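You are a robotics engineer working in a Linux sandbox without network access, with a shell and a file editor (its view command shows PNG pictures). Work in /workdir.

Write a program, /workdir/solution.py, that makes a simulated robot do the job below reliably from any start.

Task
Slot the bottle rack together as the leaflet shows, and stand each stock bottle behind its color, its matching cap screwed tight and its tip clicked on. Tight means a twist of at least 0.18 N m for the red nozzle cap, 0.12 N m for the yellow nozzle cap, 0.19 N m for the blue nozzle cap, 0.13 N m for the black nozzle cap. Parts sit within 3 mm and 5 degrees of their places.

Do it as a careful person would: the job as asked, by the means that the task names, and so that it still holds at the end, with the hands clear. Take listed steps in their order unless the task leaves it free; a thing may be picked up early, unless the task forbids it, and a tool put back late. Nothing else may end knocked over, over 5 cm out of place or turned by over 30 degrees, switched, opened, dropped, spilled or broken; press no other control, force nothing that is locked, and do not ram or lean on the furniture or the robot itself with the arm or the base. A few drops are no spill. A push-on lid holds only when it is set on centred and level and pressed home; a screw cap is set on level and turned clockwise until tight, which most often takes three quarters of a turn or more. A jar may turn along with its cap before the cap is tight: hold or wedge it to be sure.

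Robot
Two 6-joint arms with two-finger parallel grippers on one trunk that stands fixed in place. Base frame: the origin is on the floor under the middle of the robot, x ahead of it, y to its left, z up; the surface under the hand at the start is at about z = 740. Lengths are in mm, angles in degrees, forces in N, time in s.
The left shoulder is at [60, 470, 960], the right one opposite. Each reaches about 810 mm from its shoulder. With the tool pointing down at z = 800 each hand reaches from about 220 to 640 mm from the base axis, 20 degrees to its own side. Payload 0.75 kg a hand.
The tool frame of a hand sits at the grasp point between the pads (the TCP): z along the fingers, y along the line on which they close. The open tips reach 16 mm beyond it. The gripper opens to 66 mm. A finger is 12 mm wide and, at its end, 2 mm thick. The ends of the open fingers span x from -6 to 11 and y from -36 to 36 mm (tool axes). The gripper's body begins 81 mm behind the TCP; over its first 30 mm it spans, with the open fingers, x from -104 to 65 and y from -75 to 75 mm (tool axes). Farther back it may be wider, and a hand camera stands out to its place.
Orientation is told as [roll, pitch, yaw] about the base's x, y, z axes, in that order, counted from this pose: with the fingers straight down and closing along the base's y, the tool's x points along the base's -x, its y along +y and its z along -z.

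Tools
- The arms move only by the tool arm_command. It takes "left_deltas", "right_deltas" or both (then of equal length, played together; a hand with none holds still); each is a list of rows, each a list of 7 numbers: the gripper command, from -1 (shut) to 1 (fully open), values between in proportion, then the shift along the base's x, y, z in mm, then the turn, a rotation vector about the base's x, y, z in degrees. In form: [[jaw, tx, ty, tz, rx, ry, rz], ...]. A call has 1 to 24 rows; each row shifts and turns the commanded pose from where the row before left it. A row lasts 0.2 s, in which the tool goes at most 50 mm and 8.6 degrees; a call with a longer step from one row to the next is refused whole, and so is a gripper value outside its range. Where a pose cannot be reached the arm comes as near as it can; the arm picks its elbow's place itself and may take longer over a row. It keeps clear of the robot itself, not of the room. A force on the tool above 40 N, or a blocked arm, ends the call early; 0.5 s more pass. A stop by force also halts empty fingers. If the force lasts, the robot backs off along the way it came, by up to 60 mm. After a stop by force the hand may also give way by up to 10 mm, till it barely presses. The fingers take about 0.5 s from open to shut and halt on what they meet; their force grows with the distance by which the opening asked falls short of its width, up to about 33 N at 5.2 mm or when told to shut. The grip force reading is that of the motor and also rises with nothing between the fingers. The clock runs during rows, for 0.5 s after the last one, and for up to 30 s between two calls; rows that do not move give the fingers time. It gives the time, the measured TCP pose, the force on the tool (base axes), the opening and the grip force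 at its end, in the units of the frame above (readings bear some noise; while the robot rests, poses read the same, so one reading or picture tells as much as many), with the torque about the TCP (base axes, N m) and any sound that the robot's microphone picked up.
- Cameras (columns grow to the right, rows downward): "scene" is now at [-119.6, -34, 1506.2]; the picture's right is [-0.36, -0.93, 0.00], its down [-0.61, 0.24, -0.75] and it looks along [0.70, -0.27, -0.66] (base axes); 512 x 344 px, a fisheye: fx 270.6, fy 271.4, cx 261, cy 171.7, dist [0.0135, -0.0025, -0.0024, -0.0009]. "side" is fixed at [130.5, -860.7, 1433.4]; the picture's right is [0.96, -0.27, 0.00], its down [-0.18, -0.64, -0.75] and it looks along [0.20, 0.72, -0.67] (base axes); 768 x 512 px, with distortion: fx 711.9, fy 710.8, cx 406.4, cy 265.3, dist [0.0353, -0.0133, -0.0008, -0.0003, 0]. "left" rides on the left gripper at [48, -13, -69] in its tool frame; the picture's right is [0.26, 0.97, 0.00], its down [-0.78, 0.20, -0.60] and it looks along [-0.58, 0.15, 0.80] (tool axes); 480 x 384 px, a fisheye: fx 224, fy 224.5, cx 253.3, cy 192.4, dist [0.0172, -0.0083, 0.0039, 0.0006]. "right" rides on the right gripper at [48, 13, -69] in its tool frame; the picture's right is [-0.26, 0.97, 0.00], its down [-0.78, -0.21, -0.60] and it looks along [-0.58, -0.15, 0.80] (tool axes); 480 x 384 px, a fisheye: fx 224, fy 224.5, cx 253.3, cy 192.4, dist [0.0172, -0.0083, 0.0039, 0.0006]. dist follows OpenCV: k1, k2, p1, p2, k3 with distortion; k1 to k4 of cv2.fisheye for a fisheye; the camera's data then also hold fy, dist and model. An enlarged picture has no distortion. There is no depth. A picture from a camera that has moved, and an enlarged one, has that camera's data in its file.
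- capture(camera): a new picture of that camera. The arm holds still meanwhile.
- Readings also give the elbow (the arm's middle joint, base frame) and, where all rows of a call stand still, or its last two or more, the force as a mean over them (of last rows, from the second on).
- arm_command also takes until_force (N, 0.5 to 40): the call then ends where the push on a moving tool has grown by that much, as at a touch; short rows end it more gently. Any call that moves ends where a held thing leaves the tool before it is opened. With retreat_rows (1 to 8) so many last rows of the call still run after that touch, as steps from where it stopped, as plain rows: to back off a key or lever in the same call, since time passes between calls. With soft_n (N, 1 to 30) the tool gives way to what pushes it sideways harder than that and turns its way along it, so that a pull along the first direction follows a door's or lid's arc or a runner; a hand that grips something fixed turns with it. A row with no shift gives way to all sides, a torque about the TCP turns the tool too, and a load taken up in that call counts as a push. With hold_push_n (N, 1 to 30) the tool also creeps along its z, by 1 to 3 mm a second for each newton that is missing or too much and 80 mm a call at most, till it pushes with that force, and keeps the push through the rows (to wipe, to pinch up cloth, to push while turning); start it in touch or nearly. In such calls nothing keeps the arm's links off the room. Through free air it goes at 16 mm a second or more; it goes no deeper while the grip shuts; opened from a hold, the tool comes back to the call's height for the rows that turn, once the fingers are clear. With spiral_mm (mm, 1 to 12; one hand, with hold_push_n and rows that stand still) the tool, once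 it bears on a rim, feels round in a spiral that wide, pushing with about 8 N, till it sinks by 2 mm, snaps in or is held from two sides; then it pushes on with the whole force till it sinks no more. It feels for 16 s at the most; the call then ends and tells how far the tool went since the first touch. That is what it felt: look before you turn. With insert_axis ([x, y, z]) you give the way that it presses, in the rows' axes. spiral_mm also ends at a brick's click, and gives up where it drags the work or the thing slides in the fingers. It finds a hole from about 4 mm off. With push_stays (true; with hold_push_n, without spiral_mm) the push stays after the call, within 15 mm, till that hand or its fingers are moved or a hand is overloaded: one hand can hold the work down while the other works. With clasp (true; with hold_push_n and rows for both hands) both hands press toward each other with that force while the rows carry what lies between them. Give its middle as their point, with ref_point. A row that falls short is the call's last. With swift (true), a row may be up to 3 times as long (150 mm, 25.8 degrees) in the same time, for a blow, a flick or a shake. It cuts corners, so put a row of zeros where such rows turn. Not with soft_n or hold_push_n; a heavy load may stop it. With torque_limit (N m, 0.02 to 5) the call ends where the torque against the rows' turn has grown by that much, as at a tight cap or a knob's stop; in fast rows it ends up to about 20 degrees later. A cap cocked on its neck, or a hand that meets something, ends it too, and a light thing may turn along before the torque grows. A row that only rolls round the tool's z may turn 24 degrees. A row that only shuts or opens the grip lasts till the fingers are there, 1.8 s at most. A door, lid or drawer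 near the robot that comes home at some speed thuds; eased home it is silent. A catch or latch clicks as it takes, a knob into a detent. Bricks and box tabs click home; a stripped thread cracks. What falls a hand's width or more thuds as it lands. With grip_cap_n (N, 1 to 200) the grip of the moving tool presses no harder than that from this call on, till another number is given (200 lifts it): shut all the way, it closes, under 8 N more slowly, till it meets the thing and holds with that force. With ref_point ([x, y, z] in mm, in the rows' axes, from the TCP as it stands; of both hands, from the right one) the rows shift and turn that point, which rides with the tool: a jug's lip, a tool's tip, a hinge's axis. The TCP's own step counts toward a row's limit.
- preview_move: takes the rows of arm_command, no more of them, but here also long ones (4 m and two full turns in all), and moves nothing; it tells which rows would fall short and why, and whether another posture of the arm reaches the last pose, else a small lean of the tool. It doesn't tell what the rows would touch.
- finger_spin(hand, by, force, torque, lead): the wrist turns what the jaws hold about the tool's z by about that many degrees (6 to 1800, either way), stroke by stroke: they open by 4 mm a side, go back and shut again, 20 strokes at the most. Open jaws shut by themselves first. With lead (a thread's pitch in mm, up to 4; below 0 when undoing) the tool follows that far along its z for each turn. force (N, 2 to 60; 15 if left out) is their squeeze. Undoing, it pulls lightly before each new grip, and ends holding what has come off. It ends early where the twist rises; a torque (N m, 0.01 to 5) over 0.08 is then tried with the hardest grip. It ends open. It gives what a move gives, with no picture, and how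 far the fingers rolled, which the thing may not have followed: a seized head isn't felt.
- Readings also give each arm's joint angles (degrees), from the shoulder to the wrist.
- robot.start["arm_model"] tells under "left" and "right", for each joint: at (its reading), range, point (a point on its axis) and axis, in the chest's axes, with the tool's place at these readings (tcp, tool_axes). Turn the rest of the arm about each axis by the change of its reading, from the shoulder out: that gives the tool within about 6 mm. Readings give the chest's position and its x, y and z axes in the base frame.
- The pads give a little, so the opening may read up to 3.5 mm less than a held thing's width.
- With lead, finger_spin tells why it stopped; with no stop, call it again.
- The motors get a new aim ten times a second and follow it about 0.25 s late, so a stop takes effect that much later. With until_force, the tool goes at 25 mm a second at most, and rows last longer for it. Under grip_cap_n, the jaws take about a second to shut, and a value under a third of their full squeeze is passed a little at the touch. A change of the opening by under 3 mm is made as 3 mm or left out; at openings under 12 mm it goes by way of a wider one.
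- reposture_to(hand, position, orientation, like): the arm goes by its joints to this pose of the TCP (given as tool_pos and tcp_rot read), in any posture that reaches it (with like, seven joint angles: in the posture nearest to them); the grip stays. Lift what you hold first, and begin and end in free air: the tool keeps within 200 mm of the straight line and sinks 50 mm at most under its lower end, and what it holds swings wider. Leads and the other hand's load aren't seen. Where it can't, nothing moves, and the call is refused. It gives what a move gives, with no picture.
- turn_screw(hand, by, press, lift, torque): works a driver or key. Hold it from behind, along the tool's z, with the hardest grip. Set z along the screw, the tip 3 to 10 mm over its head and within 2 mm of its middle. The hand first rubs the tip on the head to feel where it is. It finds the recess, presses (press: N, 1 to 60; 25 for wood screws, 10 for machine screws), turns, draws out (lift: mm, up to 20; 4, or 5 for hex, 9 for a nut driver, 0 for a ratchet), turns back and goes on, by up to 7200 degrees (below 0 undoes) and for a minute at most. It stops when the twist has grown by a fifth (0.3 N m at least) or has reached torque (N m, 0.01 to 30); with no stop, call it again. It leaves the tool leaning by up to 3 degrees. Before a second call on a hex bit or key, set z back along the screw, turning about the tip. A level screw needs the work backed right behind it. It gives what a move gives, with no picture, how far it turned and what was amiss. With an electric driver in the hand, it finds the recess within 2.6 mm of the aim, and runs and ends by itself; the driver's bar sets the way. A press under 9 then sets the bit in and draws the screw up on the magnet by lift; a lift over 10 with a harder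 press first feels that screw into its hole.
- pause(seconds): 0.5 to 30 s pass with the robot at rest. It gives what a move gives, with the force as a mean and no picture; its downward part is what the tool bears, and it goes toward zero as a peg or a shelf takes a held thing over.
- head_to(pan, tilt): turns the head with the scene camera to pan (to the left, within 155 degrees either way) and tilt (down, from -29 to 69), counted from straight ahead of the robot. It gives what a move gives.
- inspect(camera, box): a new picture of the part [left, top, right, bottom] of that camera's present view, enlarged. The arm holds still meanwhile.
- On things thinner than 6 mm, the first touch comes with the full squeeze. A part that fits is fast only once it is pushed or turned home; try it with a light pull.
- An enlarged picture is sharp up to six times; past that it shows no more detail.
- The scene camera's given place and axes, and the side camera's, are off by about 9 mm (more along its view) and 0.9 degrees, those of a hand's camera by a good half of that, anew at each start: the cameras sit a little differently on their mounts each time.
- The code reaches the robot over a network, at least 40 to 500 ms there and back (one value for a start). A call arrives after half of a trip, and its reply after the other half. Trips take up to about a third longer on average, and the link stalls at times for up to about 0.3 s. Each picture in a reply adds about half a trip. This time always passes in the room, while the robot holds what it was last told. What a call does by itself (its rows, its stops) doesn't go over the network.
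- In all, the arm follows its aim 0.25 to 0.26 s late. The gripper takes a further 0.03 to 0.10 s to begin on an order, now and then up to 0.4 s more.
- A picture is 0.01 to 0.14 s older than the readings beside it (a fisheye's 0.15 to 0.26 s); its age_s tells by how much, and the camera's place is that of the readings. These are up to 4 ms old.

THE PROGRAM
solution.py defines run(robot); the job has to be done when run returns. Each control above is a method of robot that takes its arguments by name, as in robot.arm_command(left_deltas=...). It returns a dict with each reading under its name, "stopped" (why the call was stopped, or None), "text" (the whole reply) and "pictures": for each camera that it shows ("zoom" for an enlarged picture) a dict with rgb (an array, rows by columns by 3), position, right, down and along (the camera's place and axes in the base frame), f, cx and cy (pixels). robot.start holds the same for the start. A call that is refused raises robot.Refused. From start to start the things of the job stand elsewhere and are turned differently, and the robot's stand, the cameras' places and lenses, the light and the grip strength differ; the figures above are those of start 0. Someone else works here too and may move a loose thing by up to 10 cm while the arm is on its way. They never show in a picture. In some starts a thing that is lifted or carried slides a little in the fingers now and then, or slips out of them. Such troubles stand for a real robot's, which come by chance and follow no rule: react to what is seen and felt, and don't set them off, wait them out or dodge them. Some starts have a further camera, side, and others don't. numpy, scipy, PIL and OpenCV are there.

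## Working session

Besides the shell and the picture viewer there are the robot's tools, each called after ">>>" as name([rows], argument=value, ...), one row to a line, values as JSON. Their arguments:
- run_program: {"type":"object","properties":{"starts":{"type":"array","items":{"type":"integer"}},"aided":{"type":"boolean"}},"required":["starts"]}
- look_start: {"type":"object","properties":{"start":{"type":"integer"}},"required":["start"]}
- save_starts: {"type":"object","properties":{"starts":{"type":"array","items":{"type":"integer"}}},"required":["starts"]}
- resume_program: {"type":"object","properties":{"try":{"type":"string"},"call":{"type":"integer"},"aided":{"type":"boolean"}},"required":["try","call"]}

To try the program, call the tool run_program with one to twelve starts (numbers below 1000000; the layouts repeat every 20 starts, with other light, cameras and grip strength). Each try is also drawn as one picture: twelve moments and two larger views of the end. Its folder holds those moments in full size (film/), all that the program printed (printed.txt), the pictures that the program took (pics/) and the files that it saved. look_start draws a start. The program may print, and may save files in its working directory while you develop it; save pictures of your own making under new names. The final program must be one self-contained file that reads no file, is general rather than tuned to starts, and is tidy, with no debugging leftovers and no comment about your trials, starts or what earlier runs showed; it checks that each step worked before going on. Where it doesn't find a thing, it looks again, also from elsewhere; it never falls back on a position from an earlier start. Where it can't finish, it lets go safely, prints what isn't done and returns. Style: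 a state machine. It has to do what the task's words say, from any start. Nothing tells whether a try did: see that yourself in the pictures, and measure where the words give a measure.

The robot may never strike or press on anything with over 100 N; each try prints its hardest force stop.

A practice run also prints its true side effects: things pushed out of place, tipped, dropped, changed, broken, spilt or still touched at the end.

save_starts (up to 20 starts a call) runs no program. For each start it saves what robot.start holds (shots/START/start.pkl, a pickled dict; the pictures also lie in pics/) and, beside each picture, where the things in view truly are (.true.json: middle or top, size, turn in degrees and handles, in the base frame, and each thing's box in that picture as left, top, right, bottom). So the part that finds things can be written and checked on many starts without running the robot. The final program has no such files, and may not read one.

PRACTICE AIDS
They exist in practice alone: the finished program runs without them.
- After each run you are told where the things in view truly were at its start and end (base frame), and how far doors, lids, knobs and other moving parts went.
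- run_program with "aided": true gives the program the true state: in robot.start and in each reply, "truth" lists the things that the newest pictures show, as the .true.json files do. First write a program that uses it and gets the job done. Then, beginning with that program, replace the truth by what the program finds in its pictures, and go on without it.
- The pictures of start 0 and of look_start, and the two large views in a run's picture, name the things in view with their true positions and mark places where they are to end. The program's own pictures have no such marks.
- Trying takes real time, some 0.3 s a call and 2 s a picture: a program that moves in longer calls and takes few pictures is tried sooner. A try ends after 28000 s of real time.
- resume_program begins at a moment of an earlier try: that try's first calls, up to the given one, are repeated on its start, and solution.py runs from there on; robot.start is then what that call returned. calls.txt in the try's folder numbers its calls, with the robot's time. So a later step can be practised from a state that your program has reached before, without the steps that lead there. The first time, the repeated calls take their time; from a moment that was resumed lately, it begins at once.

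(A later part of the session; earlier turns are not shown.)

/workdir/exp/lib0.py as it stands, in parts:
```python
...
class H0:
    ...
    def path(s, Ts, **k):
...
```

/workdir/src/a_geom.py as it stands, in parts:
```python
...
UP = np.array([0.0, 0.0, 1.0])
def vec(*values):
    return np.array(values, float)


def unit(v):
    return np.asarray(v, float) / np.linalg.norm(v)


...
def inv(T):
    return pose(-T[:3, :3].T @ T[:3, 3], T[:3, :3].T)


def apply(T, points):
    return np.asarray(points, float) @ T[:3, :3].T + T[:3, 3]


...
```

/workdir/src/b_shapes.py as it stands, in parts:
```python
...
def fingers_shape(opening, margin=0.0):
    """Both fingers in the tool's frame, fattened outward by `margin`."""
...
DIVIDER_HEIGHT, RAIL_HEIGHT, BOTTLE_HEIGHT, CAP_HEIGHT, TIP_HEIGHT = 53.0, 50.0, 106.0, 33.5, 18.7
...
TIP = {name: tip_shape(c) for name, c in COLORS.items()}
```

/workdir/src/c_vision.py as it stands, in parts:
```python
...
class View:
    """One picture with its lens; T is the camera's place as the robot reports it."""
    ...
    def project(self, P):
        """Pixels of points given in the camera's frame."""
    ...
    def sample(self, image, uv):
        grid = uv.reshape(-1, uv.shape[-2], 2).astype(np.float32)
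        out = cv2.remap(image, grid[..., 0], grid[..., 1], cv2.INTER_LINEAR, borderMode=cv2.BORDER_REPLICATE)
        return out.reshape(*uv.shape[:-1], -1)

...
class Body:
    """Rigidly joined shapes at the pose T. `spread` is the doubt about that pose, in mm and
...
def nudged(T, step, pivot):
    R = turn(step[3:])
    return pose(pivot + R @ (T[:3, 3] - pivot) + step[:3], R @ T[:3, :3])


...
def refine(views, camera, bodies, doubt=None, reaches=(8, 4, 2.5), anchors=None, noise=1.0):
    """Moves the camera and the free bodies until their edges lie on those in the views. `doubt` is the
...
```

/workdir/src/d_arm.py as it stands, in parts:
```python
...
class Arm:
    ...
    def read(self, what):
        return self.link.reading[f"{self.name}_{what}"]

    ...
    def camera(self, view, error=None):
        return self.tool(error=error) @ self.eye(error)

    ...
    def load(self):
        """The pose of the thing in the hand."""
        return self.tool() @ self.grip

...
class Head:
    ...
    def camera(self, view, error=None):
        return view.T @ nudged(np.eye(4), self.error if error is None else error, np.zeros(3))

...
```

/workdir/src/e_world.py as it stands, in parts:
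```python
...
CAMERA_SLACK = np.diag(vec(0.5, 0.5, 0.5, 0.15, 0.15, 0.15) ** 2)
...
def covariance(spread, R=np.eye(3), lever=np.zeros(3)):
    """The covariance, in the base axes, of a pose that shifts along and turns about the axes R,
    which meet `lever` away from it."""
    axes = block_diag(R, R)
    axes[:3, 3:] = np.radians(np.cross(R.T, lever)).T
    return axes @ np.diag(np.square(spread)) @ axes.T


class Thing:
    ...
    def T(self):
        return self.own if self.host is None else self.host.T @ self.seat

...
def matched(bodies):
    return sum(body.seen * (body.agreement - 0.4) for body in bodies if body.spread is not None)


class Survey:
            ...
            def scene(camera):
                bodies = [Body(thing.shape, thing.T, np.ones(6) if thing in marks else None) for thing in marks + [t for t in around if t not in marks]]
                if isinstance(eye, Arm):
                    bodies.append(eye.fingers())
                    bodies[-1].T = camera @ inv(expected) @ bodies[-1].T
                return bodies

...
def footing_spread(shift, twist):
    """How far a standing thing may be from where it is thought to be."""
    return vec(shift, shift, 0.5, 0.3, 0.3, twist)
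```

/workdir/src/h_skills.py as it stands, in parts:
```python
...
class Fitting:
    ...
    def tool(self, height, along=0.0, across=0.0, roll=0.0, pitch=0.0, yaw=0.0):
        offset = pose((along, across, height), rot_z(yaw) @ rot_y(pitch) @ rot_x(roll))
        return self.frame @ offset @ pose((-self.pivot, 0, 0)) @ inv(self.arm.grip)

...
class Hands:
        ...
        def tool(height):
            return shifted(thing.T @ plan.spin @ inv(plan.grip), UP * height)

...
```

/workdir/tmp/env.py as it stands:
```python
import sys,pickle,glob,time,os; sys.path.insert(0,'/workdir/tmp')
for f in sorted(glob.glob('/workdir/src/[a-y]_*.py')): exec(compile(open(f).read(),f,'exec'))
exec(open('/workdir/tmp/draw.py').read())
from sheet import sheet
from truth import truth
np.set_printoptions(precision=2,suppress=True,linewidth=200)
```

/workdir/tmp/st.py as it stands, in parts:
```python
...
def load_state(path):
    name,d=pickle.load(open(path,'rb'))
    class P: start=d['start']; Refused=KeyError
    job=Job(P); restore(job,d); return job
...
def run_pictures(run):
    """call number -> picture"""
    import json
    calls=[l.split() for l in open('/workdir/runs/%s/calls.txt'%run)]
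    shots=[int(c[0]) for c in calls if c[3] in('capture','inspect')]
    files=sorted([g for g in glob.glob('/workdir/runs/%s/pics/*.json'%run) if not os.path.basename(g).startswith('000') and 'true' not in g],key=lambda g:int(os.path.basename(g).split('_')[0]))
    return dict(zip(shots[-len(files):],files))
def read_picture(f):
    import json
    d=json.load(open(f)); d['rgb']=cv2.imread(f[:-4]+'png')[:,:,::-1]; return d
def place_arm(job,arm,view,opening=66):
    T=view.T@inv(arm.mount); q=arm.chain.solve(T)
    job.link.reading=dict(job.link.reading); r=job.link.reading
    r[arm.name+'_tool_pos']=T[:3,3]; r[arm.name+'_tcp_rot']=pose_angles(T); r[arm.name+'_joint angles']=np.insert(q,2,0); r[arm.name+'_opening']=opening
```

View /workdir/tmp/s1.png

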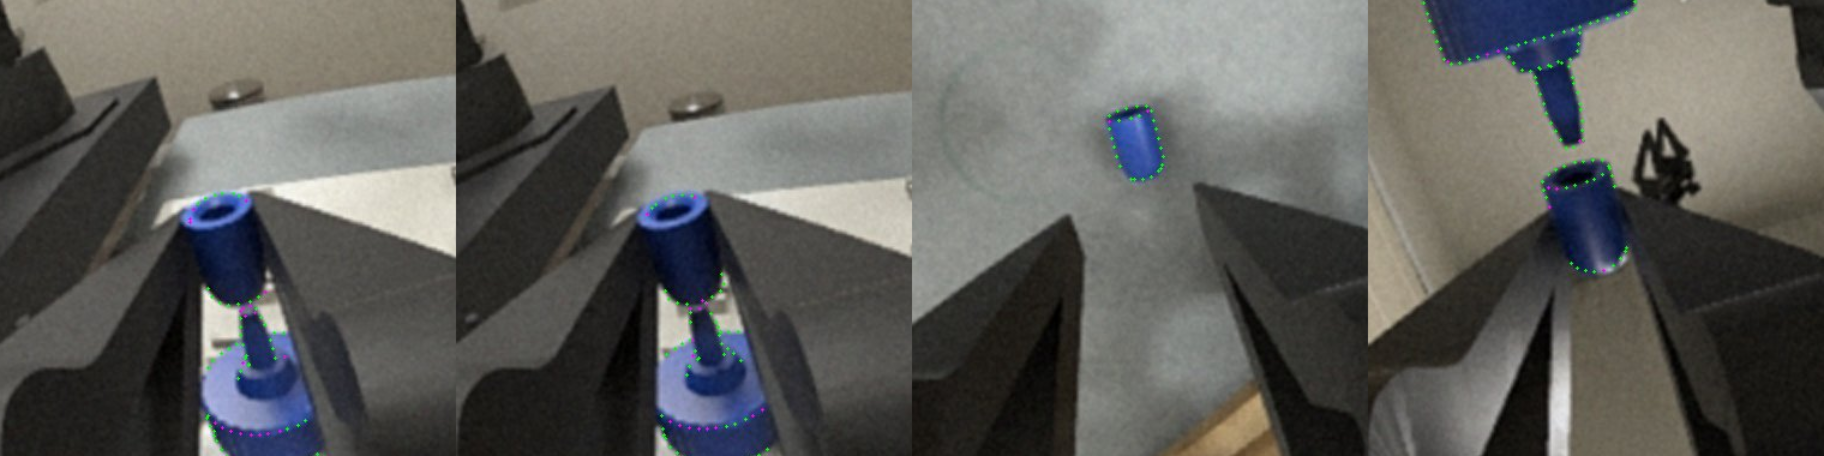

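```bash
cd /workdir && python3 - <<'EOF'
import cv2, numpy as np, glob
ims=[cv2.imread(f'/workdir/runs/034_start213/o{n:04d}.jpg')[40:460,310:730] for n in (910,912,914,1106)]
cv2.imwrite('/workdir/tmp/s1.png', cv2.resize(np.hstack(ims),None,fx=1.15,fy=1.15))
EOF
cat src/c_vision.py | sed -n 1,428p
```

```text
# ---------------------------------------------------------------- pictures

class View:
    """One picture with its lens; T is the camera's place as the robot reports it."""

    def __init__(self, picture, cast=(0.0, 0.0)):
        self.rgb = np.ascontiguousarray(picture["rgb"])
        self.height, self.width = self.rgb.shape[:2]
        u, _, vt = np.linalg.svd(np.c_[picture["right"], picture["down"], picture["along"]])
        self.T = pose(picture["position"], u @ vt)
        self.focal = vec(picture["f"], picture.get("fy", picture["f"]))
        self.centre = vec(picture["cx"], picture["cy"])
        self.fisheye = picture.get("model") == "fisheye"
        self.dist = np.array(picture["dist"], float) if self.fisheye else None
        smooth = cv2.GaussianBlur(self.rgb.astype(np.float32), (0, 0), 0.6)
        red, green, blue = np.moveaxis(np.log(smooth + 8), 2, 0)
        light = (red + green + blue) / 3
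        self.level = float(np.percentile(light[::3, ::3], 90))
        self.features = np.dstack([red - green - cast[0], blue - green - cast[1], light - self.level]).astype(np.float32)
        self.tones = smooth

    def bent(self, theta):
        s = theta * theta
        k = self.dist
        return theta * (1 + s * (k[0] + s * (k[1] + s * (k[2] + s * k[3]))))

    def project(self, P):
        """Pixels of points given in the camera's frame."""
        if self.fisheye:
            r = np.hypot(P[..., 0], P[..., 1]) + 1e-9
            scale = self.bent(np.minimum(np.arctan2(r, P[..., 2]), 1.5)) / r
        else:
            scale = 1 / np.maximum(P[..., 2], 1e-3)
        return P[..., :2] * scale[..., None] * self.focal + self.centre

    def rays(self, uv):
        xy = (np.asarray(uv, float) - self.centre) / self.focal
        r = np.hypot(xy[..., 0], xy[..., 1]) + 1e-9
        theta = np.arctan(r)
        if self.fisheye:
            theta = r.copy()
            for _ in range(4):
                theta += r - self.bent(theta)
        return np.concatenate([xy * (np.sin(theta) / r)[..., None], np.cos(theta)[..., None]], -1)

    def shows(self, uv, margin=3):
        inside = (uv[..., 0] >= margin) & (uv[..., 0] < self.width - margin)
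        inside &= (uv[..., 1] >= margin) & (uv[..., 1] < self.height - margin)
        if self.fisheye and self.width < 500:
            inside &= np.linalg.norm(uv - self.centre, axis=-1) < 228 - margin
        return inside

    def sample(self, image, uv):
        grid = uv.reshape(-1, uv.shape[-2], 2).astype(np.float32)
        out = cv2.remap(image, grid[..., 0], grid[..., 1], cv2.INTER_LINEAR, borderMode=cv2.BORDER_REPLICATE)
        return out.reshape(*uv.shape[:-1], -1)

    @property
    def odds(self):
        if not hasattr(self, "_odds"):
            self._odds = material_odds(self.features, self.tones > 246)
        return self._odds

    def odds_at(self, uv, material):
        u = np.clip(np.rint(uv[..., 0]).astype(int), 0, self.width - 1)
        v = np.clip(np.rint(uv[..., 1]).astype(int), 0, self.height - 1)
        return self.odds[v, u, material]


# Mean and spread of each material in log(red/green), log(blue/green) and log brightness.
PALETTE = np.array([
    [0.20, -0.33, -0.30, 0.09, 0.13, 0.40],
    [0.30, -0.18, -1.10, 0.13, 0.10, 0.40],
    [1.15, 0.00, -0.95, 0.35, 0.18, 0.50],
    [0.20, -1.40, -0.70, 0.15, 0.50, 0.50],
    [-0.55, 0.70, -0.80, 0.25, 0.30, 0.50],
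    [0.00, 0.00, -1.35, 0.075, 0.085, 0.55],
    [0.01, -0.02, -0.15, 0.04, 0.06, 0.35],
    [-0.08, 0.07, -0.35, 0.04, 0.05, 0.30]], np.float32)


def material_odds(features, burnt):
    """For each pixel, the chance of each material; a burnt-out channel gives only a bound."""
    out = np.empty(features.shape[:2] + (len(PALETTE),), np.float32)
    glare = np.nonzero(burnt.any(-1))
    red, green, blue = burnt[glare].T
    may_be_higher, may_be_lower = np.c_[red, blue, red & False], np.c_[green, green, red | True]
    for k, row in enumerate(PALETTE):
        miss = (features - row[:3]) / row[3:]
        out[..., k] = (1 + (miss ** 2).sum(-1) / 6) ** -4.5 / row[3:].prod()
        miss = miss[glare]
        miss = np.where(np.where(miss < 0, may_be_higher, may_be_lower), 0.3 * miss, miss)
        out[..., k][glare] = (1 + (miss ** 2).sum(-1) / 6) ** -4.5 * (1.0 if k in (PINE, WHITE) else 0.1)
    return out / out.sum(-1, keepdims=True)


def colour_cast(picture):
    """The camera's tint, taken from the bright, nearly grey pixels."""
    view = View(picture)
    a, b, light = view.features[view.tones.max(-1) < 250].T
    bright = light > np.percentile(light, 80)
    tint = vec(0.03, -0.05)
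    for reach in (0.2, 0.12, 0.06):
        grey = bright & (np.hypot(a - tint[0], b - tint[1]) < reach)
        if grey.sum() > 50:
            tint = vec(np.median(a[grey]), np.median(b[grey]))
    return tint


# ---------------------------------------------------------------- fitting models to pictures

class Body:
    """Rigidly joined shapes at the pose T. `spread` is the doubt about that pose, in mm and
    degrees along the base axes, or None for a body that only hides others."""

    def __init__(self, parts, T, spread=None, rides=False):
        self.parts = parts if isinstance(parts, list) else [(parts, np.eye(4))]
        self.T, self.rides = T.copy(), rides
        self.spread = None if spread is None else np.array(spread, float)
        self.seen, self.agreement, self.doubt = 0, 0.0, None


def trace(bodies, eye, rays):
    """Distance, material, normal and body index of what each ray meets first."""
    depth, material = np.full(len(rays), np.inf), np.full(len(rays), OPEN)
    normal, owner = np.zeros((len(rays), 3)), np.full(len(rays), -1)
    for index, body in enumerate(bodies):
        for shape, place in body.parts:
            T = body.T @ place
            to_middle = apply(T, shape.middle) - eye
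            gap = to_middle @ to_middle - shape.radius ** 2
            near = np.flatnonzero(rays @ to_middle > math.sqrt(gap)) if gap > 0 else np.arange(len(rays))
            if len(near):
                t, m, n = shape.cast(apply(inv(T), eye), rays[near] @ T[:3, :3])
                first = t < depth[near]
                hit = near[first]
                depth[hit], material[hit], normal[hit], owner[hit] = t[first], m[first], n[first] @ T[:3, :3].T, index
    return depth, material, normal, owner


def visible_edges(view, camera, bodies, index, spacing=4.0, most=700):
    """Points of a body's edges that the view shows, with the materials on their two sides."""
    body, eye, to_camera = bodies[index], camera[:3, 3], inv(camera)
    points, tangents = [], []
    for shape, place in body.parts:
        T = body.T @ place
        p, t = shape.outline(apply(inv(T), eye))
        points.append(apply(T, p))
        tangents.append(t @ T[:3, :3].T)
    P, tangent = np.vstack(points), np.vstack(tangents)
    local = apply(to_camera, P)
    uv = view.project(local)
    along = view.project(apply(to_camera, P + tangent)) - uv
    length = np.linalg.norm(along, axis=1) + 1e-9
    share = np.minimum(length / spacing, 1) * view.shows(uv) * (local[:, 2] > 5)
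    share *= min(1, 2 * most / max(share.sum(), 1))
    keep = np.flatnonzero(np.diff(np.floor(np.r_[0, np.cumsum(share)])) > 0)
    P, uv = P[keep], uv[keep]
    across = np.c_[-along[keep, 1], along[keep, 0]] / length[keep, None]
    distance = np.linalg.norm(P - eye, axis=1)
    reach = np.maximum(1.3, 0.75 * view.focal[0] / distance)[:, None]
    rays = view.rays(np.vstack([uv - reach * across, uv + reach * across])) @ camera[:3, :3].T
    depth, material, normal, owner = (a.reshape(2, len(P), *a.shape[1:]) for a in trace(bodies, eye, rays))
    facing = np.abs((normal * rays.reshape(2, len(P), 3)).sum(-1))
    rim = (facing < 0.35) & (owner[::-1] != index)
    on_body = (owner == index) & (np.abs(depth - distance) < np.where(rim, 25, 12))
    clear = (depth > distance - 1.5) | (on_body & (rim | (depth > distance - 6)))
    painted = (owner == index).all(0) & (facing < 0.3).any(0)
    crease = ((material[0] != material[1]) & ~painted) | ((normal[0] * normal[1]).sum(-1) < 0.6)
    ends = rays.reshape(2, len(P), 3) * np.minimum(depth, 1e4)[..., None]
    crease |= (np.abs(((ends[0] - ends[1]) * normal).sum(-1)) > 1.5).any(0)
    glancing = (material == SHEEN) | ((material == WALNUT) & (facing < 0.22))
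    material[glancing] = SHEEN
    material[(material == BLACK) & (normal[..., 2] > 0.98)] = MOTLEY
    good = (on_body & ~glancing).any(0) & clear.all(0) & crease
    low, high = np.sort(material[:, good], axis=0)
    faint = (low >= WHITE) & ((high != MOTLEY) | (low != WHITE))
    return {"local": apply(inv(body.T), P[good]), "across": across[good], "material": material[:, good],
            "rise": normal[1, good, 2] - normal[0, good, 2], "say": np.where(faint, 0.15, 1.0)}


def edge_evidence(view, uv, edges, reach):
    """How much each offset along the normals looks like the expected edge."""
    across, (left, right) = edges["across"], edges["material"]
    offsets = np.arange(-reach - 3, reach + 3.5)
    line = uv[:, None] + offsets[:, None] * across[:, None]
    sideways = across[:, None, ::-1] * (1, -1)
    tones = sum(view.sample(view.tones, line + k * sideways) for k in (-1, 0, 1)) / 3
    change = (tones[:, 4:-2] - tones[:, 2:-4]) / ((tones[:, 5:-1] + tones[:, 1:-5]) / 2 + 12)
    light = change.mean(-1)
    strength = np.sqrt(light ** 2 + 2.0 * ((change - light[..., None]) ** 2).sum(-1))
    steep = np.linalg.norm(tones[:, 4:-2] - tones[:, 2:-4], axis=-1)

    def fits(own, other):
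        chance = view.odds_at(line, np.minimum(np.where(own == OPEN, other, own), TABLE)[:, None])
        anything = np.where(own == OPEN, other, own) >= SHEEN
        return np.where(anything[:, None], 0.7, np.where((own == OPEN)[:, None], 1 - chance, chance))

    before, after = fits(left, right), fits(right, left)
    sides = (0.06 + (before[:, :-6] + before[:, 1:-5]) / 2) * (0.06 + (after[:, 6:] + after[:, 5:-1]) / 2)
    same = (left == right)[:, None]
    wrong_way = same & (np.abs(edges["rise"]) > 0.6)[:, None] & (light * edges["rise"][:, None] < 0)
    score = sides * np.where(wrong_way, 0.3, 1.0) * strength / (strength + 0.12) * np.where(same, 0.7, 1.0)
    peak = np.zeros_like(steep, bool)
    peak[:, 1:-1] = (steep[:, 1:-1] >= steep[:, :-2]) & (steep[:, 1:-1] > steep[:, 2:])
    peak &= (strength > 0.03) & view.shows(line[:, 3:-3], 2)
    curve = np.ones_like(steep)
    curve[:, 1:-1] = 2 * steep[:, 1:-1] - steep[:, :-2] - steep[:, 2:]
    place = offsets[3:-3] + np.gradient(steep, axis=1) / np.maximum(curve, 1e-6)
    return np.where(peak, score, 0.0), np.where(peak, place, 0.0)


def skew_rows(gradient, arm):
    """Derivative of gradient . dP for a shift (mm) and a turn (degrees) with lever `arm`."""
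    return np.c_[gradient, np.radians(np.cross(arm, gradient))]


def nudged(T, step, pivot):
    R = turn(step[3:])
    return pose(pivot + R @ (T[:3, 3] - pivot) + step[:3], R @ T[:3, :3])


def deviation(T, reference):
    return np.r_[T[:3, 3] - reference[:3, 3], rotvec(T[:3, :3] @ reference[:3, :3].T)]


def refine(views, camera, bodies, doubt=None, reaches=(8, 4, 2.5), anchors=None, noise=1.0):
    """Moves the camera and the free bodies until their edges lie on those in the views. `doubt` is the
    covariance of the camera, or of the camera and all free bodies. Returns the camera's pose and the
    new covariance of all of them; each free body gets its pose and a verdict."""
    free = [k for k, body in enumerate(bodies) if body.spread is not None]
    anchors = list(anchors or [camera] + [bodies[k].T for k in free])
    size = 6 * (len(free) + 1)
    prior = np.diag(np.concatenate([np.full(6, 1e-3)] + [bodies[k].spread for k in free]) ** 2)
    if doubt is not None:
        prior[:len(doubt), :len(doubt)] = doubt
    prior = np.linalg.inv(prior)
    normal = prior
    for reach in reaches:
        found = []
        for k in free:
            bodies[k].seen, bodies[k].agreement = 0, 0.0
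        for view in views:
            zoom = max(1.0, view.focal[0] / 400) if len(views) > 1 else 1.0
            for slot, k in enumerate(free, 1):
                edges = visible_edges(view, camera, bodies, k)
                if len(edges["local"]):
                    uv = view.project(apply(inv(camera) @ bodies[k].T, edges["local"]))
                    found.append((view, zoom, slot, edges, uv, *edge_evidence(view, uv, edges, math.ceil(reach * zoom) + 1)))
        for width in reach * vec(0.6, 0.45, 0.3, 0.25):
            normal = prior.copy()
            poses = [camera] + [bodies[k].T for k in free]
            offset = np.concatenate([deviation(T, anchor) for T, anchor in zip(poses, anchors)])
            pull = -prior @ offset
            verdicts = []
            for view, zoom, slot, edges, uv, score, place in found:
                body, across = bodies[free[slot - 1]], edges["across"]
                P = apply(body.T, edges["local"])
                local = apply(inv(camera), P)
                now = view.project(local)
                miss = place - ((now - uv) * across).sum(1)[:, None]
                weight = score * np.exp(-0.5 * (miss / (width * zoom)) ** 2)
                rows, best = np.arange(len(P)), weight.argmax(1)
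                miss, trust = miss[rows, best], weight[rows, best] / (weight.sum(1) + 0.08)
                agrees = (np.abs(miss) < 1.5 * zoom) & (score[rows, best] > 0.1)
                verdicts.append((body, np.maximum(edges["say"], agrees).sum(), agrees.sum()))
                gradient = np.stack([((view.project(local + 0.01 * e) - now) * across).sum(1) for e in np.eye(3)], 1)
                gradient = gradient @ camera[:3, :3].T / 0.01
                J = np.zeros((len(P), size))
                J[:, 6 * slot:6 * slot + 6] = skew_rows(gradient, P - body.T[:3, 3])
                if not body.rides:
                    J[:, :6] = -skew_rows(gradient, P - camera[:3, 3])
                w = trust / (noise * zoom * max(1.0, width)) ** 2
                normal += (J.T * w) @ J
                pull += (J.T * w) @ miss
            step = np.linalg.solve(normal, pull)
            for slot, k in enumerate(free, 1):
                bodies[k].T = nudged(bodies[k].T, step[6 * slot:6 * slot + 6], bodies[k].T[:3, 3])
            moved = nudged(camera, step[:6], camera[:3, 3])
            carry = moved @ inv(camera)
            for k, body in enumerate(bodies):
                if body.rides:
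                    body.T = carry @ body.T
                    if k in free:
                        anchors[free.index(k) + 1] = carry @ anchors[free.index(k) + 1]
            camera = moved
        for body, count, matched in verdicts:
            body.agreement = (body.agreement * body.seen + matched) / (body.seen + count)
            body.seen += count
    covariance = np.linalg.inv(normal)
    for slot, k in enumerate(free, 1):
        bodies[k].doubt = covariance[6 * slot:6 * slot + 6, 6 * slot:6 * slot + 6]
    return camera, covariance


def patches(view, camera, bodies, indices, count=260):
    """Points just inside the outlines of some bodies (sign 1) and just outside (sign -1)."""
    points, materials, signs = [], [], []
    for k in indices:
        edges = visible_edges(view, camera, bodies, k)
        P = apply(bodies[k].T, edges["local"])
        if not len(P):
            continue
        uv, distance = view.project(apply(inv(camera), P)), np.linalg.norm(P - camera[:3, 3], axis=1)
        scale = np.maximum(view.focal[0] / distance, 1.0)[:, None]
        for side in (-1, 1):
            for mm in (1.5, 5.0):
                rays = view.rays(uv + side * mm * scale * edges["across"]) @ camera[:3, :3].T
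                depth, material, _, owner = trace(bodies, camera[:3, 3], rays)
                own = edges["material"][int(side < 0)]
                inside = (owner == k) & (material < WHITE)
                outside = (owner < 0) & (own < WHITE)
                use = inside | outside
                points.append((camera[:3, 3] + rays * np.where(inside, depth, distance)[:, None])[use])
                materials.append(np.where(inside, material, own)[use])
                signs.append(np.where(inside, 1.0, -1.0)[use])
    if not points or not sum(map(len, points)):
        return np.zeros((0, 3)), np.zeros(0, int), np.zeros(0)
    points, materials, signs = np.vstack(points), np.concatenate(materials), np.concatenate(signs)
    keep = np.random.default_rng(0).permutation(len(points))[:count]
    return points[keep], materials[keep], signs[keep]


def search(view, camera, marks, pivot, doubt, rounds=5, tries=900):
    """The shift and turn about `pivot`, drawn from the covariance `doubt`, that best lays the
    marks on their colours; and the share of marks that then agree."""
    points, materials, signs = marks
    if len(points) < 8:
        return np.zeros(6), 0.0
    rng = np.random.default_rng(1)
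    weights = np.where(signs > 0, 1 / max((signs > 0).sum(), 1), -1 / max((signs < 0).sum(), 1))
    root, inverse = np.linalg.cholesky(doubt), np.linalg.inv(doubt)
    parents, scale = np.zeros((1, 6)), 1.0
    for _ in range(rounds):
        steps = parents[rng.integers(len(parents), size=tries)] + scale * rng.standard_normal((tries, 6)) @ root.T
        steps[:len(parents)] = parents
        R = Rotation.from_rotvec(steps[:, 3:], degrees=True).as_matrix()
        moved = (points - pivot) @ R.transpose(0, 2, 1) + (pivot + steps[:, None, :3] - camera[:3, 3])
        uv = view.project((moved @ camera[:3, :3]).astype(np.float32))
        agree = np.where(view.shows(uv, 0), view.odds_at(uv, materials), 0.3) @ weights
        order = np.argsort(-agree + 0.004 * ((steps @ inverse) * steps).sum(1))
        parents, scale = steps[order[:10]], scale * 0.45
    return parents[0], float(agree[order[0]])


def stencil(shape, T, eye):
    """Marks on the shape as seen from the eye and on a rim around it: points, materials, weights."""
    middle = apply(T, shape.middle)
    ahead = unit(middle - eye)
    right = unit(np.cross(ahead, UP + (1e-3, 0, 0)))
    axes = np.array([right, np.cross(ahead, right)])
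    offsets = apply(T, shape.outline(apply(inv(T), eye))[0]) - eye
    flat = offsets @ axes.T * (np.linalg.norm(middle - eye) / np.maximum(offsets @ ahead, 20))[:, None]
    step = max(1.5, math.sqrt(np.ptp(flat, axis=0).prod() / 400))
    grid = np.dstack(np.meshgrid(*[np.arange(low - 2.5 * step, high + 2.6 * step, step) for low, high in zip(flat.min(0), flat.max(0))]))
    beside = (middle + grid @ axes).reshape(-1, 3)
    rays = (beside - eye) / np.linalg.norm(beside - eye, axis=1, keepdims=True)
    depth, material, _ = shape.cast(apply(inv(T), eye), rays @ T[:3, :3])
    hit = np.isfinite(depth)
    rim = (cv2.dilate(hit.reshape(grid.shape[:2]).astype(np.uint8), np.ones((5, 5))).ravel() > 0) & ~hit
    rng = np.random.default_rng(0)
    on, off = rng.permutation(np.flatnonzero(hit & (material <= WHITE)))[:70], rng.permutation(np.flatnonzero(rim))[:50]
    points = np.vstack([eye + rays[on] * depth[on, None], beside[off]])
    weights = np.where(material[on] == WHITE, 0.4, 1.0)
    return (points, np.r_[material[on], np.full(len(off), shape.material)],
            np.r_[weights / max(weights.sum(), 1), np.full(len(off), -1 / max(len(off), 1))])


def hidden_by(view, camera, bodies, coarse=3):
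    """The pixels that the bodies cover."""
    uv = np.dstack(np.meshgrid(np.arange(0, view.width, coarse), np.arange(0, view.height, coarse))) + (coarse - 1) / 2
    depth = trace(bodies, camera[:3, 3], view.rays(uv.reshape(-1, 2)) @ camera[:3, :3].T)[0]
    mask = cv2.dilate(np.isfinite(depth).reshape(uv.shape[:2]).astype(np.uint8), np.ones((2, 2)), anchor=(0, 0))
    return np.kron(mask, np.ones((coarse, coarse), np.uint8))[:view.height, :view.width] > 0


def candidates(view, camera, shape, rest, spots, hidden, most):
    """The poses, of a shape that rests on the spots in any heading, that best match the colours."""
    eye, to_camera = camera[:3, 3], inv(camera).astype(np.float32)
    rng = np.random.default_rng(0)

    def chance(points, materials):
        uv = view.project(points.astype(np.float32) @ to_camera[:3, :3].T + to_camera[:3, 3])
        u, v = (np.clip(np.rint(uv[..., k]).astype(int), 0, size - 1) for k, size in enumerate((view.width, view.height)))
        return np.where(view.shows(uv, 0) & ~hidden[v, u], view.odds[v, u, materials], 0.12)

    def polished(spot, yaw):
        points, materials, weights = stencil(shape, pose(spot, rot_z(yaw)) @ rest, eye)
        best = np.zeros(3)
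        for scale in (1.0, 0.5, 0.25):
            tries = np.vstack([best, best + scale * rng.standard_normal((90, 3)) * (stride, stride, 180 / turns * (turns > 1))])
            flat = ((points - spot) @ (1, 1j, 0)) * np.exp(1j * np.radians(tries[:, 2:])) + tries[:, :1] + 1j * tries[:, 1:2]
            scores = chance(np.dstack([flat.real + spot[0], flat.imag + spot[1], points[:, 2] + 0 * flat.real]), materials) @ weights
            best = tries[scores.argmax()]
        return scores.max(), spot + (best[0], best[1], 0), yaw + best[2]

    def distinct(found, count):
        best = []
        for score, spot, yaw in sorted(found, key=lambda item: -item[0]):
            if len(best) < count and all(np.linalg.norm(spot - s) > 0.3 * shape.radius + 4 or abs(wrap(yaw - y)) > 100 for _, s, y in best):
                best.append((score, spot, yaw))
        return best

    stride = spot_stride(shape)
    probes = apply(rest, shape.middle + 0.7 * (shape.points[::len(shape.points) // 16] - shape.middle)) * (0.15, 0.15, 1)
    paints = {shape.material} | {label[4] for label in getattr(shape, "labels", ())[1:]}
    promise = sum(chance(spots[:, None] + probes, paint) - 0.12 * (paint != shape.material) for paint in paints).mean(1)
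    spots = spots[promise > min(0.3, 0.6 * promise.max(initial=0) + 0.05) - 0.12 * (len(paints) - 1)]
    if not len(spots):
        return []
    spots = spots[rng.permutation(len(spots))[:1500]]
    cells = np.floor(spots[:, :2] / (0.35 * np.linalg.norm(spots.mean(0) - eye)))
    turns = 1 if isinstance(shape, Turned) and rest[2, 2] > 0.99 else int(np.clip(shape.radius / 2, 16, 40))
    found = []
    for cell in np.unique(cells, axis=0):
        here = spots[(cells == cell).all(1)]
        for yaw in np.arange(turns) * 360 / turns:
            points, materials, weights = stencil(shape, pose(here.mean(0), rot_z(yaw)) @ rest, eye)
            scores = chance(here[:, None] + (points - here.mean(0)), materials) @ weights
            found += [(scores[k], here[k], yaw) for k in np.argsort(-scores)[:most] if scores[k] > 0.1]
    found = [polished(spot, yaw) for _, spot, yaw in distinct(found, 2 * most + 10)]
    return [pose(spot, rot_z(yaw)) @ rest for _, spot, yaw in distinct(found, most)]


def spot_stride(shape):
    return float(np.clip(shape.radius / 10, 2.5, 10.0))
```

View /workdir/tmp/s1.png

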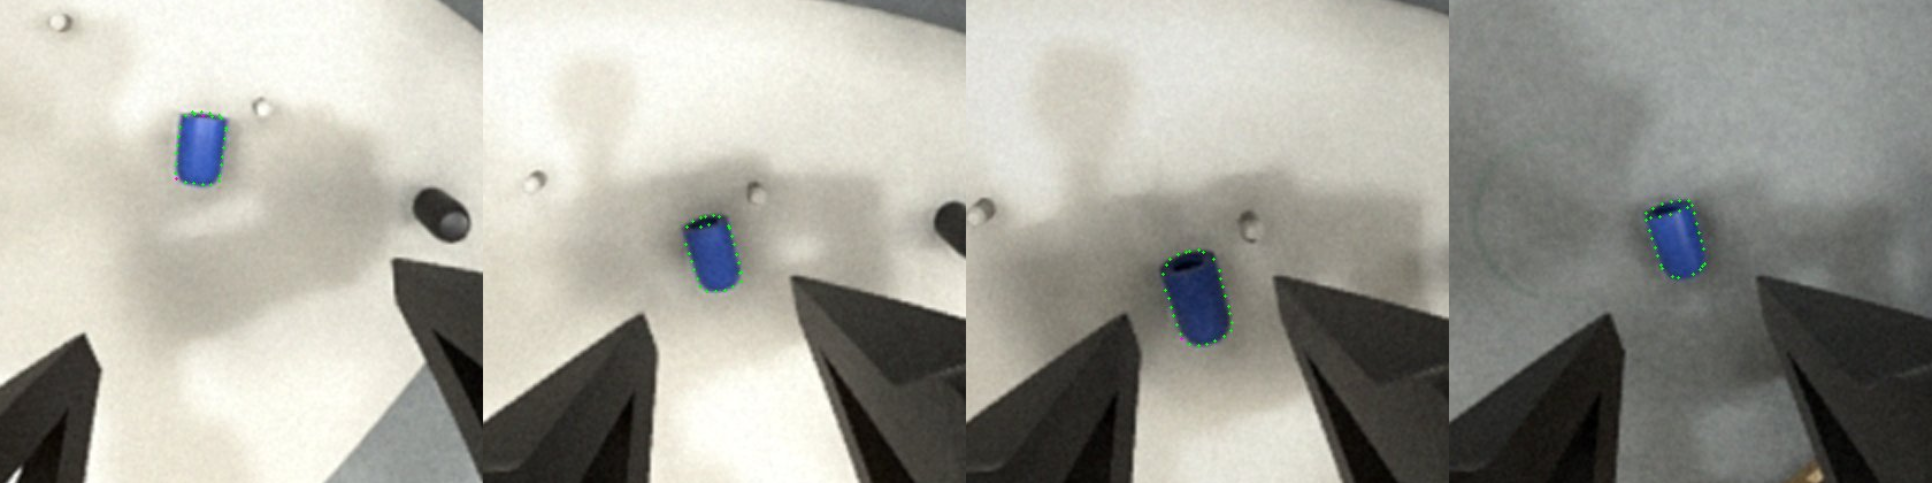

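```bash
cd /workdir && sed -n 1,153p src/b_shapes.py | sed -n '/^class Turned/,/^def /p' | head -90; sed -n 220,230p src/b_shapes.py; grep -n -A8 "^def matched" src/*.py; cat tmp/rl.py; cat tmp/st.py | head -50; ls runs/034_start213/pics | wc -l
```

```text
class Turned:
    """A body of revolution about z. Each profile row is radius, height, the material up to
    the next row, and whether the circle there shows as an edge. `drums` (radius, top) enclose it."""

    def __init__(self, material, profile, drums, step=1.0):
        self.material, self.drums, self.step = material, np.array(drums, float), step
        table = np.array(profile, float)
        self.r0, self.z0, self.r1, self.z1 = table[:-1, 0], table[:-1, 1], table[1:, 0], table[1:, 1]
        self.materials = table[:-1, 2].astype(int)
        self.middle = vec(0, 0, (table[:, 1].min() + table[:, 1].max()) / 2)
        self.radius = np.hypot(table[:, 0], table[:, 1] - self.middle[2]).max() + 2
        points, tangents, faces, drawn = [], [], [], []
        for k, (r, z, _, shows) in enumerate(profile[1:-1], 1):
            a = np.arange(0, 2 * math.pi, step / r)
            outward = np.c_[np.cos(a), np.sin(a), np.zeros(len(a))]
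            points.append(r * outward + z * UP)
            tangents.append(np.cross(UP, outward) * step)
            faces.append([(self.z1[j] - self.z0[j]) * outward - (self.r1[j] - self.r0[j]) * UP for j in (k - 1, k)])
            drawn += [bool(shows)] * len(a)
        self.points, self.tangents, self.faces, self.drawn = np.vstack(points), np.vstack(tangents), np.hstack(faces), np.array(drawn)

    def outline(self, eye):
        use = self.drawn | ((self.faces * (eye - self.points)).sum(-1).prod(0) < 0)
        points, tangents = [self.points[use]], [self.tangents[use]]
        bearing, distance = math.atan2(eye[1], eye[0]), math.hypot(eye[0], eye[1]) + 1e-9
        for r0, z0, r1, z1 in zip(self.r0, self.z0, self.r1, self.z1):
            if z1 - z0 < 0.5:
                continue
            grazing = (r0 + (r1 - r0) * (eye[2] - z0) / (z1 - z0)) / distance
            if abs(grazing) < 1:
                n = max(1, int(math.hypot(r1 - r0, z1 - z0) / self.step))
                for a in (bearing - math.acos(grazing), bearing + math.acos(grazing)):
                    low, high = vec(r0 * math.cos(a), r0 * math.sin(a), z0), vec(r1 * math.cos(a), r1 * math.sin(a), z1)
                    points.append(low + np.outer((np.arange(n) + 0.5) / n, high - low))
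                    tangents.append(np.tile((high - low) / n, (n, 1)))
        return np.vstack(points), np.vstack(tangents)

    def cast(self, eye, rays):
        dr, dz = self.r1 - self.r0, self.z1 - self.z0
        dz = np.where(np.abs(dz) < 0.01, 0.01, dz)
        k = dr / dz
        base, rate = self.r0 + k * (eye[2] - self.z0), rays[:, 2:] * k
        a = (rays[:, :2] ** 2).sum(1)[:, None] - rate ** 2
        b = (rays[:, :2] @ eye[:2])[:, None] - rate * base
        square = b * b - a * (eye[:2] @ eye[:2] - base ** 2)
        root = np.sqrt(np.maximum(square, 0))
        t = np.stack([-b - root, -b + root]) / np.where(np.abs(a) < 1e-12, 1e-12, a)
        share = (eye[2] + t * rays[:, 2:] - self.z0) / dz
        t = np.where((square > 0) & (share >= 0) & (share <= 1) & (t > 0), t, np.inf).min(0)
        part = t.argmin(1)
        t = t[np.arange(len(rays)), part]
        outward = eye[:2] + rays[:, :2] * np.where(np.isfinite(t), t, 0)[:, None]
        outward /= np.linalg.norm(outward, axis=1, keepdims=True) + 1e-9
        normal = np.c_[outward * dz[part, None], -dr[part]] / np.hypot(dr, dz)[part, None]
        return t, self.materials[part], normal

    def gap(self, points):
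        height = np.maximum(points[:, 2] - self.drums[:, 1:], -points[:, 2])
        return box_gap(np.dstack([np.hypot(points[:, 0], points[:, 1]) - self.drums[:, :1], height]))


def hull_planes(points):
        ring = [(left, -3, bottom), (right, -3, bottom), (right, -3, top), (left, -3, top)]
        edges += zip(ring, ring[1:] + ring[:1])
    return Faceted(PINE, pieces, edges, [((-132, -3, 0), (132, 3, RAIL_HEIGHT))], labels, step=1.5)


def bottle_shape(c):
    return Turned(c, [(0, 0, WHITE, 0), (21.5, 0, WHITE, 0), (23.4, 2, WHITE, 0), (23.4, 14, c, 1), (23.4, 79, WHITE, 1),
                      (23.4, 84, WHITE, 0), (21.8, 87.5, WHITE, 0), (13, 93, WHITE, 0), (13, BOTTLE_HEIGHT, WHITE, 0),
                      (11.8, BOTTLE_HEIGHT, MOTLEY, 1), (11.8, 92, MOTLEY, 0), (0, 92, MOTLEY, 0)], [(23.4, 85), (20.5, 89), (13, BOTTLE_HEIGHT)])


src/e_world.py:197:def matched(bodies):
src/e_world.py-198-    return sum(body.seen * (body.agreement - 0.4) for body in bodies if body.spread is not None)
src/e_world.py-199-
src/e_world.py-200-
src/e_world.py-201-class Survey:
src/e_world.py-202-    """A Kalman filter over the errors of arms and head and the places of the untouched things."""
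src/e_world.py-203-
src/e_world.py-204-    def __init__(self, eyes, things):
src/e_world.py-205-        self.blocks, spreads = {}, []
"""rl.py run:statecall:lookcall:arm:thing[:opening] ... -> replays looks"""
exec(open('/workdir/tmp/st.py').read())
ims=[]
def seen(scene, arm, view, best, expected, chain, fits):
    camera, bodies, free, slid = best
    s = ' | '.join('%s %.2f/%d %s' % (t.name, b.agreement, b.seen, deviation(expected @ inv(camera) @ b.T, t.T).round(1)) for t, b in zip(chain, free))
    if arm.held: s += ' | HELD %.2f/%d %s' % (free[-1].agreement, free[-1].seen, deviation(arm.eye() @ inv(camera) @ free[-1].T, arm.first_grip).round(1)) + ' SLID' * slid
    print('  look', s, [round(matched(f[2])) for f in fits]); ims.append(dev_overlay(view,camera,bodies))
def replay(spec):
    run,sc,lc,an,name,*rest=spec.split(':')
    job=load_state('/workdir/runs/%s/state_%04d.pkl'%(run,int(sc))); arm=getattr(job.hands,an)
    v=View(read_picture(run_pictures(run)[int(lc)]),arm.cast); place_arm(job,arm,v,float(rest[0]) if rest else 66); arm.picture=lambda:v
    th=[t for t in job.scene.things if t.name==name.replace('_',' ')]
    th=min([t for t in th if t.known],key=lambda t:np.linalg.norm(t.middle-arm.tool()[:3,3]))
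    job.scene.look(arm,th,shift=4); return job
if __name__=='__main__':
    for spec in sys.argv[1:]: replay(spec)
    while len(ims)%2: ims.append(ims[0]*0)
    cv2.imwrite('/workdir/tmp/s.png',cv2.resize(np.vstack([np.hstack(ims[k:k+2]) for k in range(0,len(ims),2)]),None,fx=.7,fy=.7,interpolation=cv2.INTER_AREA))
exec(open('/workdir/tmp/env.py').read())
exec(open('/workdir/exp/dev.py').read())
def note(*a): print(*a)
def seen(*a): pass
def load_state(path):
    name,d=pickle.load(open(path,'rb'))
    class P: start=d['start']; Refused=KeyError
    job=Job(P); restore(job,d); return job
def picture_of(run,n,cam):
    import json
    f=[g for g in glob.glob('/workdir/runs/%s/pics/*_%s.json'%(run,cam)) if int(os.path.basename(g).split('_')[0])==n][0]
    d=json.load(open(f)); d['rgb']=cv2.imread(f[:-4]+'png')[:,:,::-1]; return d
def run_pictures(run):
    """call number -> picture"""
    import json
    calls=[l.split() for l in open('/workdir/runs/%s/calls.txt'%run)]
    shots=[int(c[0]) for c in calls if c[3] in('capture','inspect')]
    files=sorted([g for g in glob.glob('/workdir/runs/%s/pics/*.json'%run) if not os.path.basename(g).startswith('000') and 'true' not in g],key=lambda g:int(os.path.basename(g).split('_')[0]))
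    return dict(zip(shots[-len(files):],files))
def read_picture(f):
    import json
    d=json.load(open(f)); d['rgb']=cv2.imread(f[:-4]+'png')[:,:,::-1]; return d
def place_arm(job,arm,view,opening=66):
    T=view.T@inv(arm.mount); q=arm.chain.solve(T)
    job.link.reading=dict(job.link.reading); r=job.link.reading
    r[arm.name+'_tool_pos']=T[:3,3]; r[arm.name+'_tcp_rot']=pose_angles(T); r[arm.name+'_joint angles']=np.insert(q,2,0); r[arm.name+'_opening']=opening
454
```

```bash
cd /workdir && ls runs | tr '\n' ' ' | cut -c1-1500; cat > tmp/ends.py <<'EOF'
exec(open('/workdir/tmp/st.py').read())
import re
def cases():
    for log in sorted(glob.glob('/workdir/runs/03[0-4]_*/log.txt')+glob.glob('/workdir/runs/02[6-9]_*/log.txt')):
        run=log.split('/')[-2]; L=open(log).read().split('\n')
        for i,l in enumerate(L):
            m=re.match(r'\[(\d+) \d+\] plan (\w+ tip) \d+ (\w+) ',l)
            if m and os.path.exists(f'/workdir/runs/{run}/state_{int(m[1]):04d}.pkl'):
                looks=[int(x[1:].split()[0]) for x in L[i+1:i+4] if ' look '+m[2] in x][:2]
                yield run,int(m[1]),m[2],m[3],looks
data=[]
for run,sc,name,an,looks in cases():
    try: job=load_state(f'/workdir/runs/{run}/state_{sc:04d}.pkl'); pics=run_pictures(run)
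    except Exception as e: continue
    th=[t for t in job.scene.things if t.name==name][0]
    if not th.known or th.stands: continue
    arm=getattr(job.hands,an)
    for lc in looks:
        if lc not in pics: continue
        v=View(read_picture(pics[lc]),arm.cast)
        if abs(v.T[:3,3]-th.middle).max()>220: continue
        place_arm(job,arm,v,30.5)
        data.append((run,lc,name,pics[lc],arm.cast,arm.camera(v),arm.tool(),th.T))
pickle.dump(data,open('/workdir/tmp/ends.pkl','wb')); print(len(data))
EOF
export OMP_NUM_THREADS=1 OPENBLAS_NUM_THREADS=1; python3 tmp/ends.py
```

```text
002_start6 003_start6 004_start6 005_start6 006_start26 006_start6 007_start6 008_start6 009_start0 009_start13 009_start3 010_start0 010_start13 010_start3 011_start14 011_start4 011_start8 011_start9 012_start9 013_start13 013_start15 013_start9 014_start0 014_start13 014_start14 014_start15 014_start9 015_start11 015_start13 015_start20 016_start100 016_start102 016_start103 016_start105 016_start108 016_start110 016_start112 016_start114 016_start117 016_start119 017_start112 017_start121 017_start126 017_start129 017_start133 017_start135 018_start121 019_start121 020_start121 021_start121 022_start121 023_start121 024_start140 024_start142 024_start145 024_start147 024_start151 024_start156 025_start161 025_start163 025_start164 025_start166 025_start168 025_start169 025_start171 025_start173 025_start174 025_start176 025_start178 025_start179 026_start179 027_start179 028_start161 028_start171 028_start173 028_start174 028_start176 028_start179 029_start182 029_start183 029_start184 029_start185 029_start188 029_start189 029_start191 029_start193 029_start194 029_start196 029_start198 029_start199 030_start194 031_start199 032_start199 033_start199 034_start200 034_start201 034_start203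 034_start204 034_start206 034_start207 034_start208 034_start210 034_start212 034_start213 034_start214 034_start217 035_start203 036_start203 037_start217 
47
```

```bash
cd /workdir && export OMP_NUM_THREADS=1 OPENBLAS_NUM_THREADS=1; sed -i "s#glob.glob('/workdir/runs/02\[6-9\]_\*/log.txt')#glob.glob('/workdir/runs/02[4-9]_*/log.txt')#" tmp/ends.py; python3 tmp/ends.py; cat > tmp/ends2.py <<'EOF'
exec(open('/workdir/tmp/st.py').read())
data=pickle.load(open('/workdir/tmp/ends.pkl','rb')); tiles=[]
for run,lc,name,f,cast,cam,tool,T in data:
    v=View(read_picture(f),cast); shape=TIP[name.split()[0]]; out=[]
    fing=Body(fingers_shape(30,1.0),tool,rides=True)
    mid=apply(T,shape.middle)
    for U in (T,nudged(T,vec(0,0,0,0,0,180),mid)):
        b=Body(shape,U,np.ones(6)); c,_=refine([v],cam,[b,fing],block_diag(2*CAMERA_SLACK,covariance(footing_spread(3,2))),(10,6,4,2.5)); out.append((b,c))
    b,c=out[0]
    eye=apply(inv(b.T),c[:3,3]); z=0 if eye[2]<TIP_HEIGHT/2 else TIP_HEIGHT
    ang=np.degrees(np.arcsin(abs(eye[2]-z)/np.linalg.norm(eye-(0,0,z))))*(1 if eye[2]<0 or eye[2]>TIP_HEIGHT else -1)
    toward=unit(eye*(1,1,0)); side=np.cross(UP,toward)
    def tone(P): return v.sample(v.tones,v.project(apply(inv(c)@b.T,np.array(P)))[None]).max(-1)[0]
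    end=tone([s*side+t*toward+(0,0,z) for s in(-1,0,1) for t in (-2,0,2)]); body=tone([6.25*toward+s*side+(0,0,h) for s in(-2,0,2) for h in (5,9,13)])
    print(run,lc,name,'faces','open' if z==0 else 'closed',round(ang),'margin %.1f'%(matched([out[0][0]])-matched([out[1][0]])),'ratio %.2f'%(np.sort(end)[1]/np.median(body)),round(np.median(body)))
    u=v.project(apply(inv(c)@b.T,shape.middle)).astype(int); t=cv2.resize(cv2.getRectSubPix(v.rgb[:,:,::-1].copy(),(60,60),(float(u[0]),float(u[1]))),None,fx=2.4,fy=2.4,interpolation=cv2.INTER_CUBIC)
    cv2.putText(t,'%d %s %.2f'%(len(tiles),'O' if z==0 else 'C',np.sort(end)[1]/np.median(body)),(2,12),0,.45,(0,255,0),1); tiles.append(t)
while len(tiles)%12: tiles.append(tiles[0]*0)
cv2.imwrite('/workdir/tmp/s1.png',np.vstack([np.hstack(tiles[k:k+12]) for k in range(0,len(tiles),12)]))
EOF
python3 tmp/ends2.py | cut -c5- | awk '{print NR-1, $0}' | paste - - | column -t | cut -c1-200
```

```text
73bash: column: command not found
```

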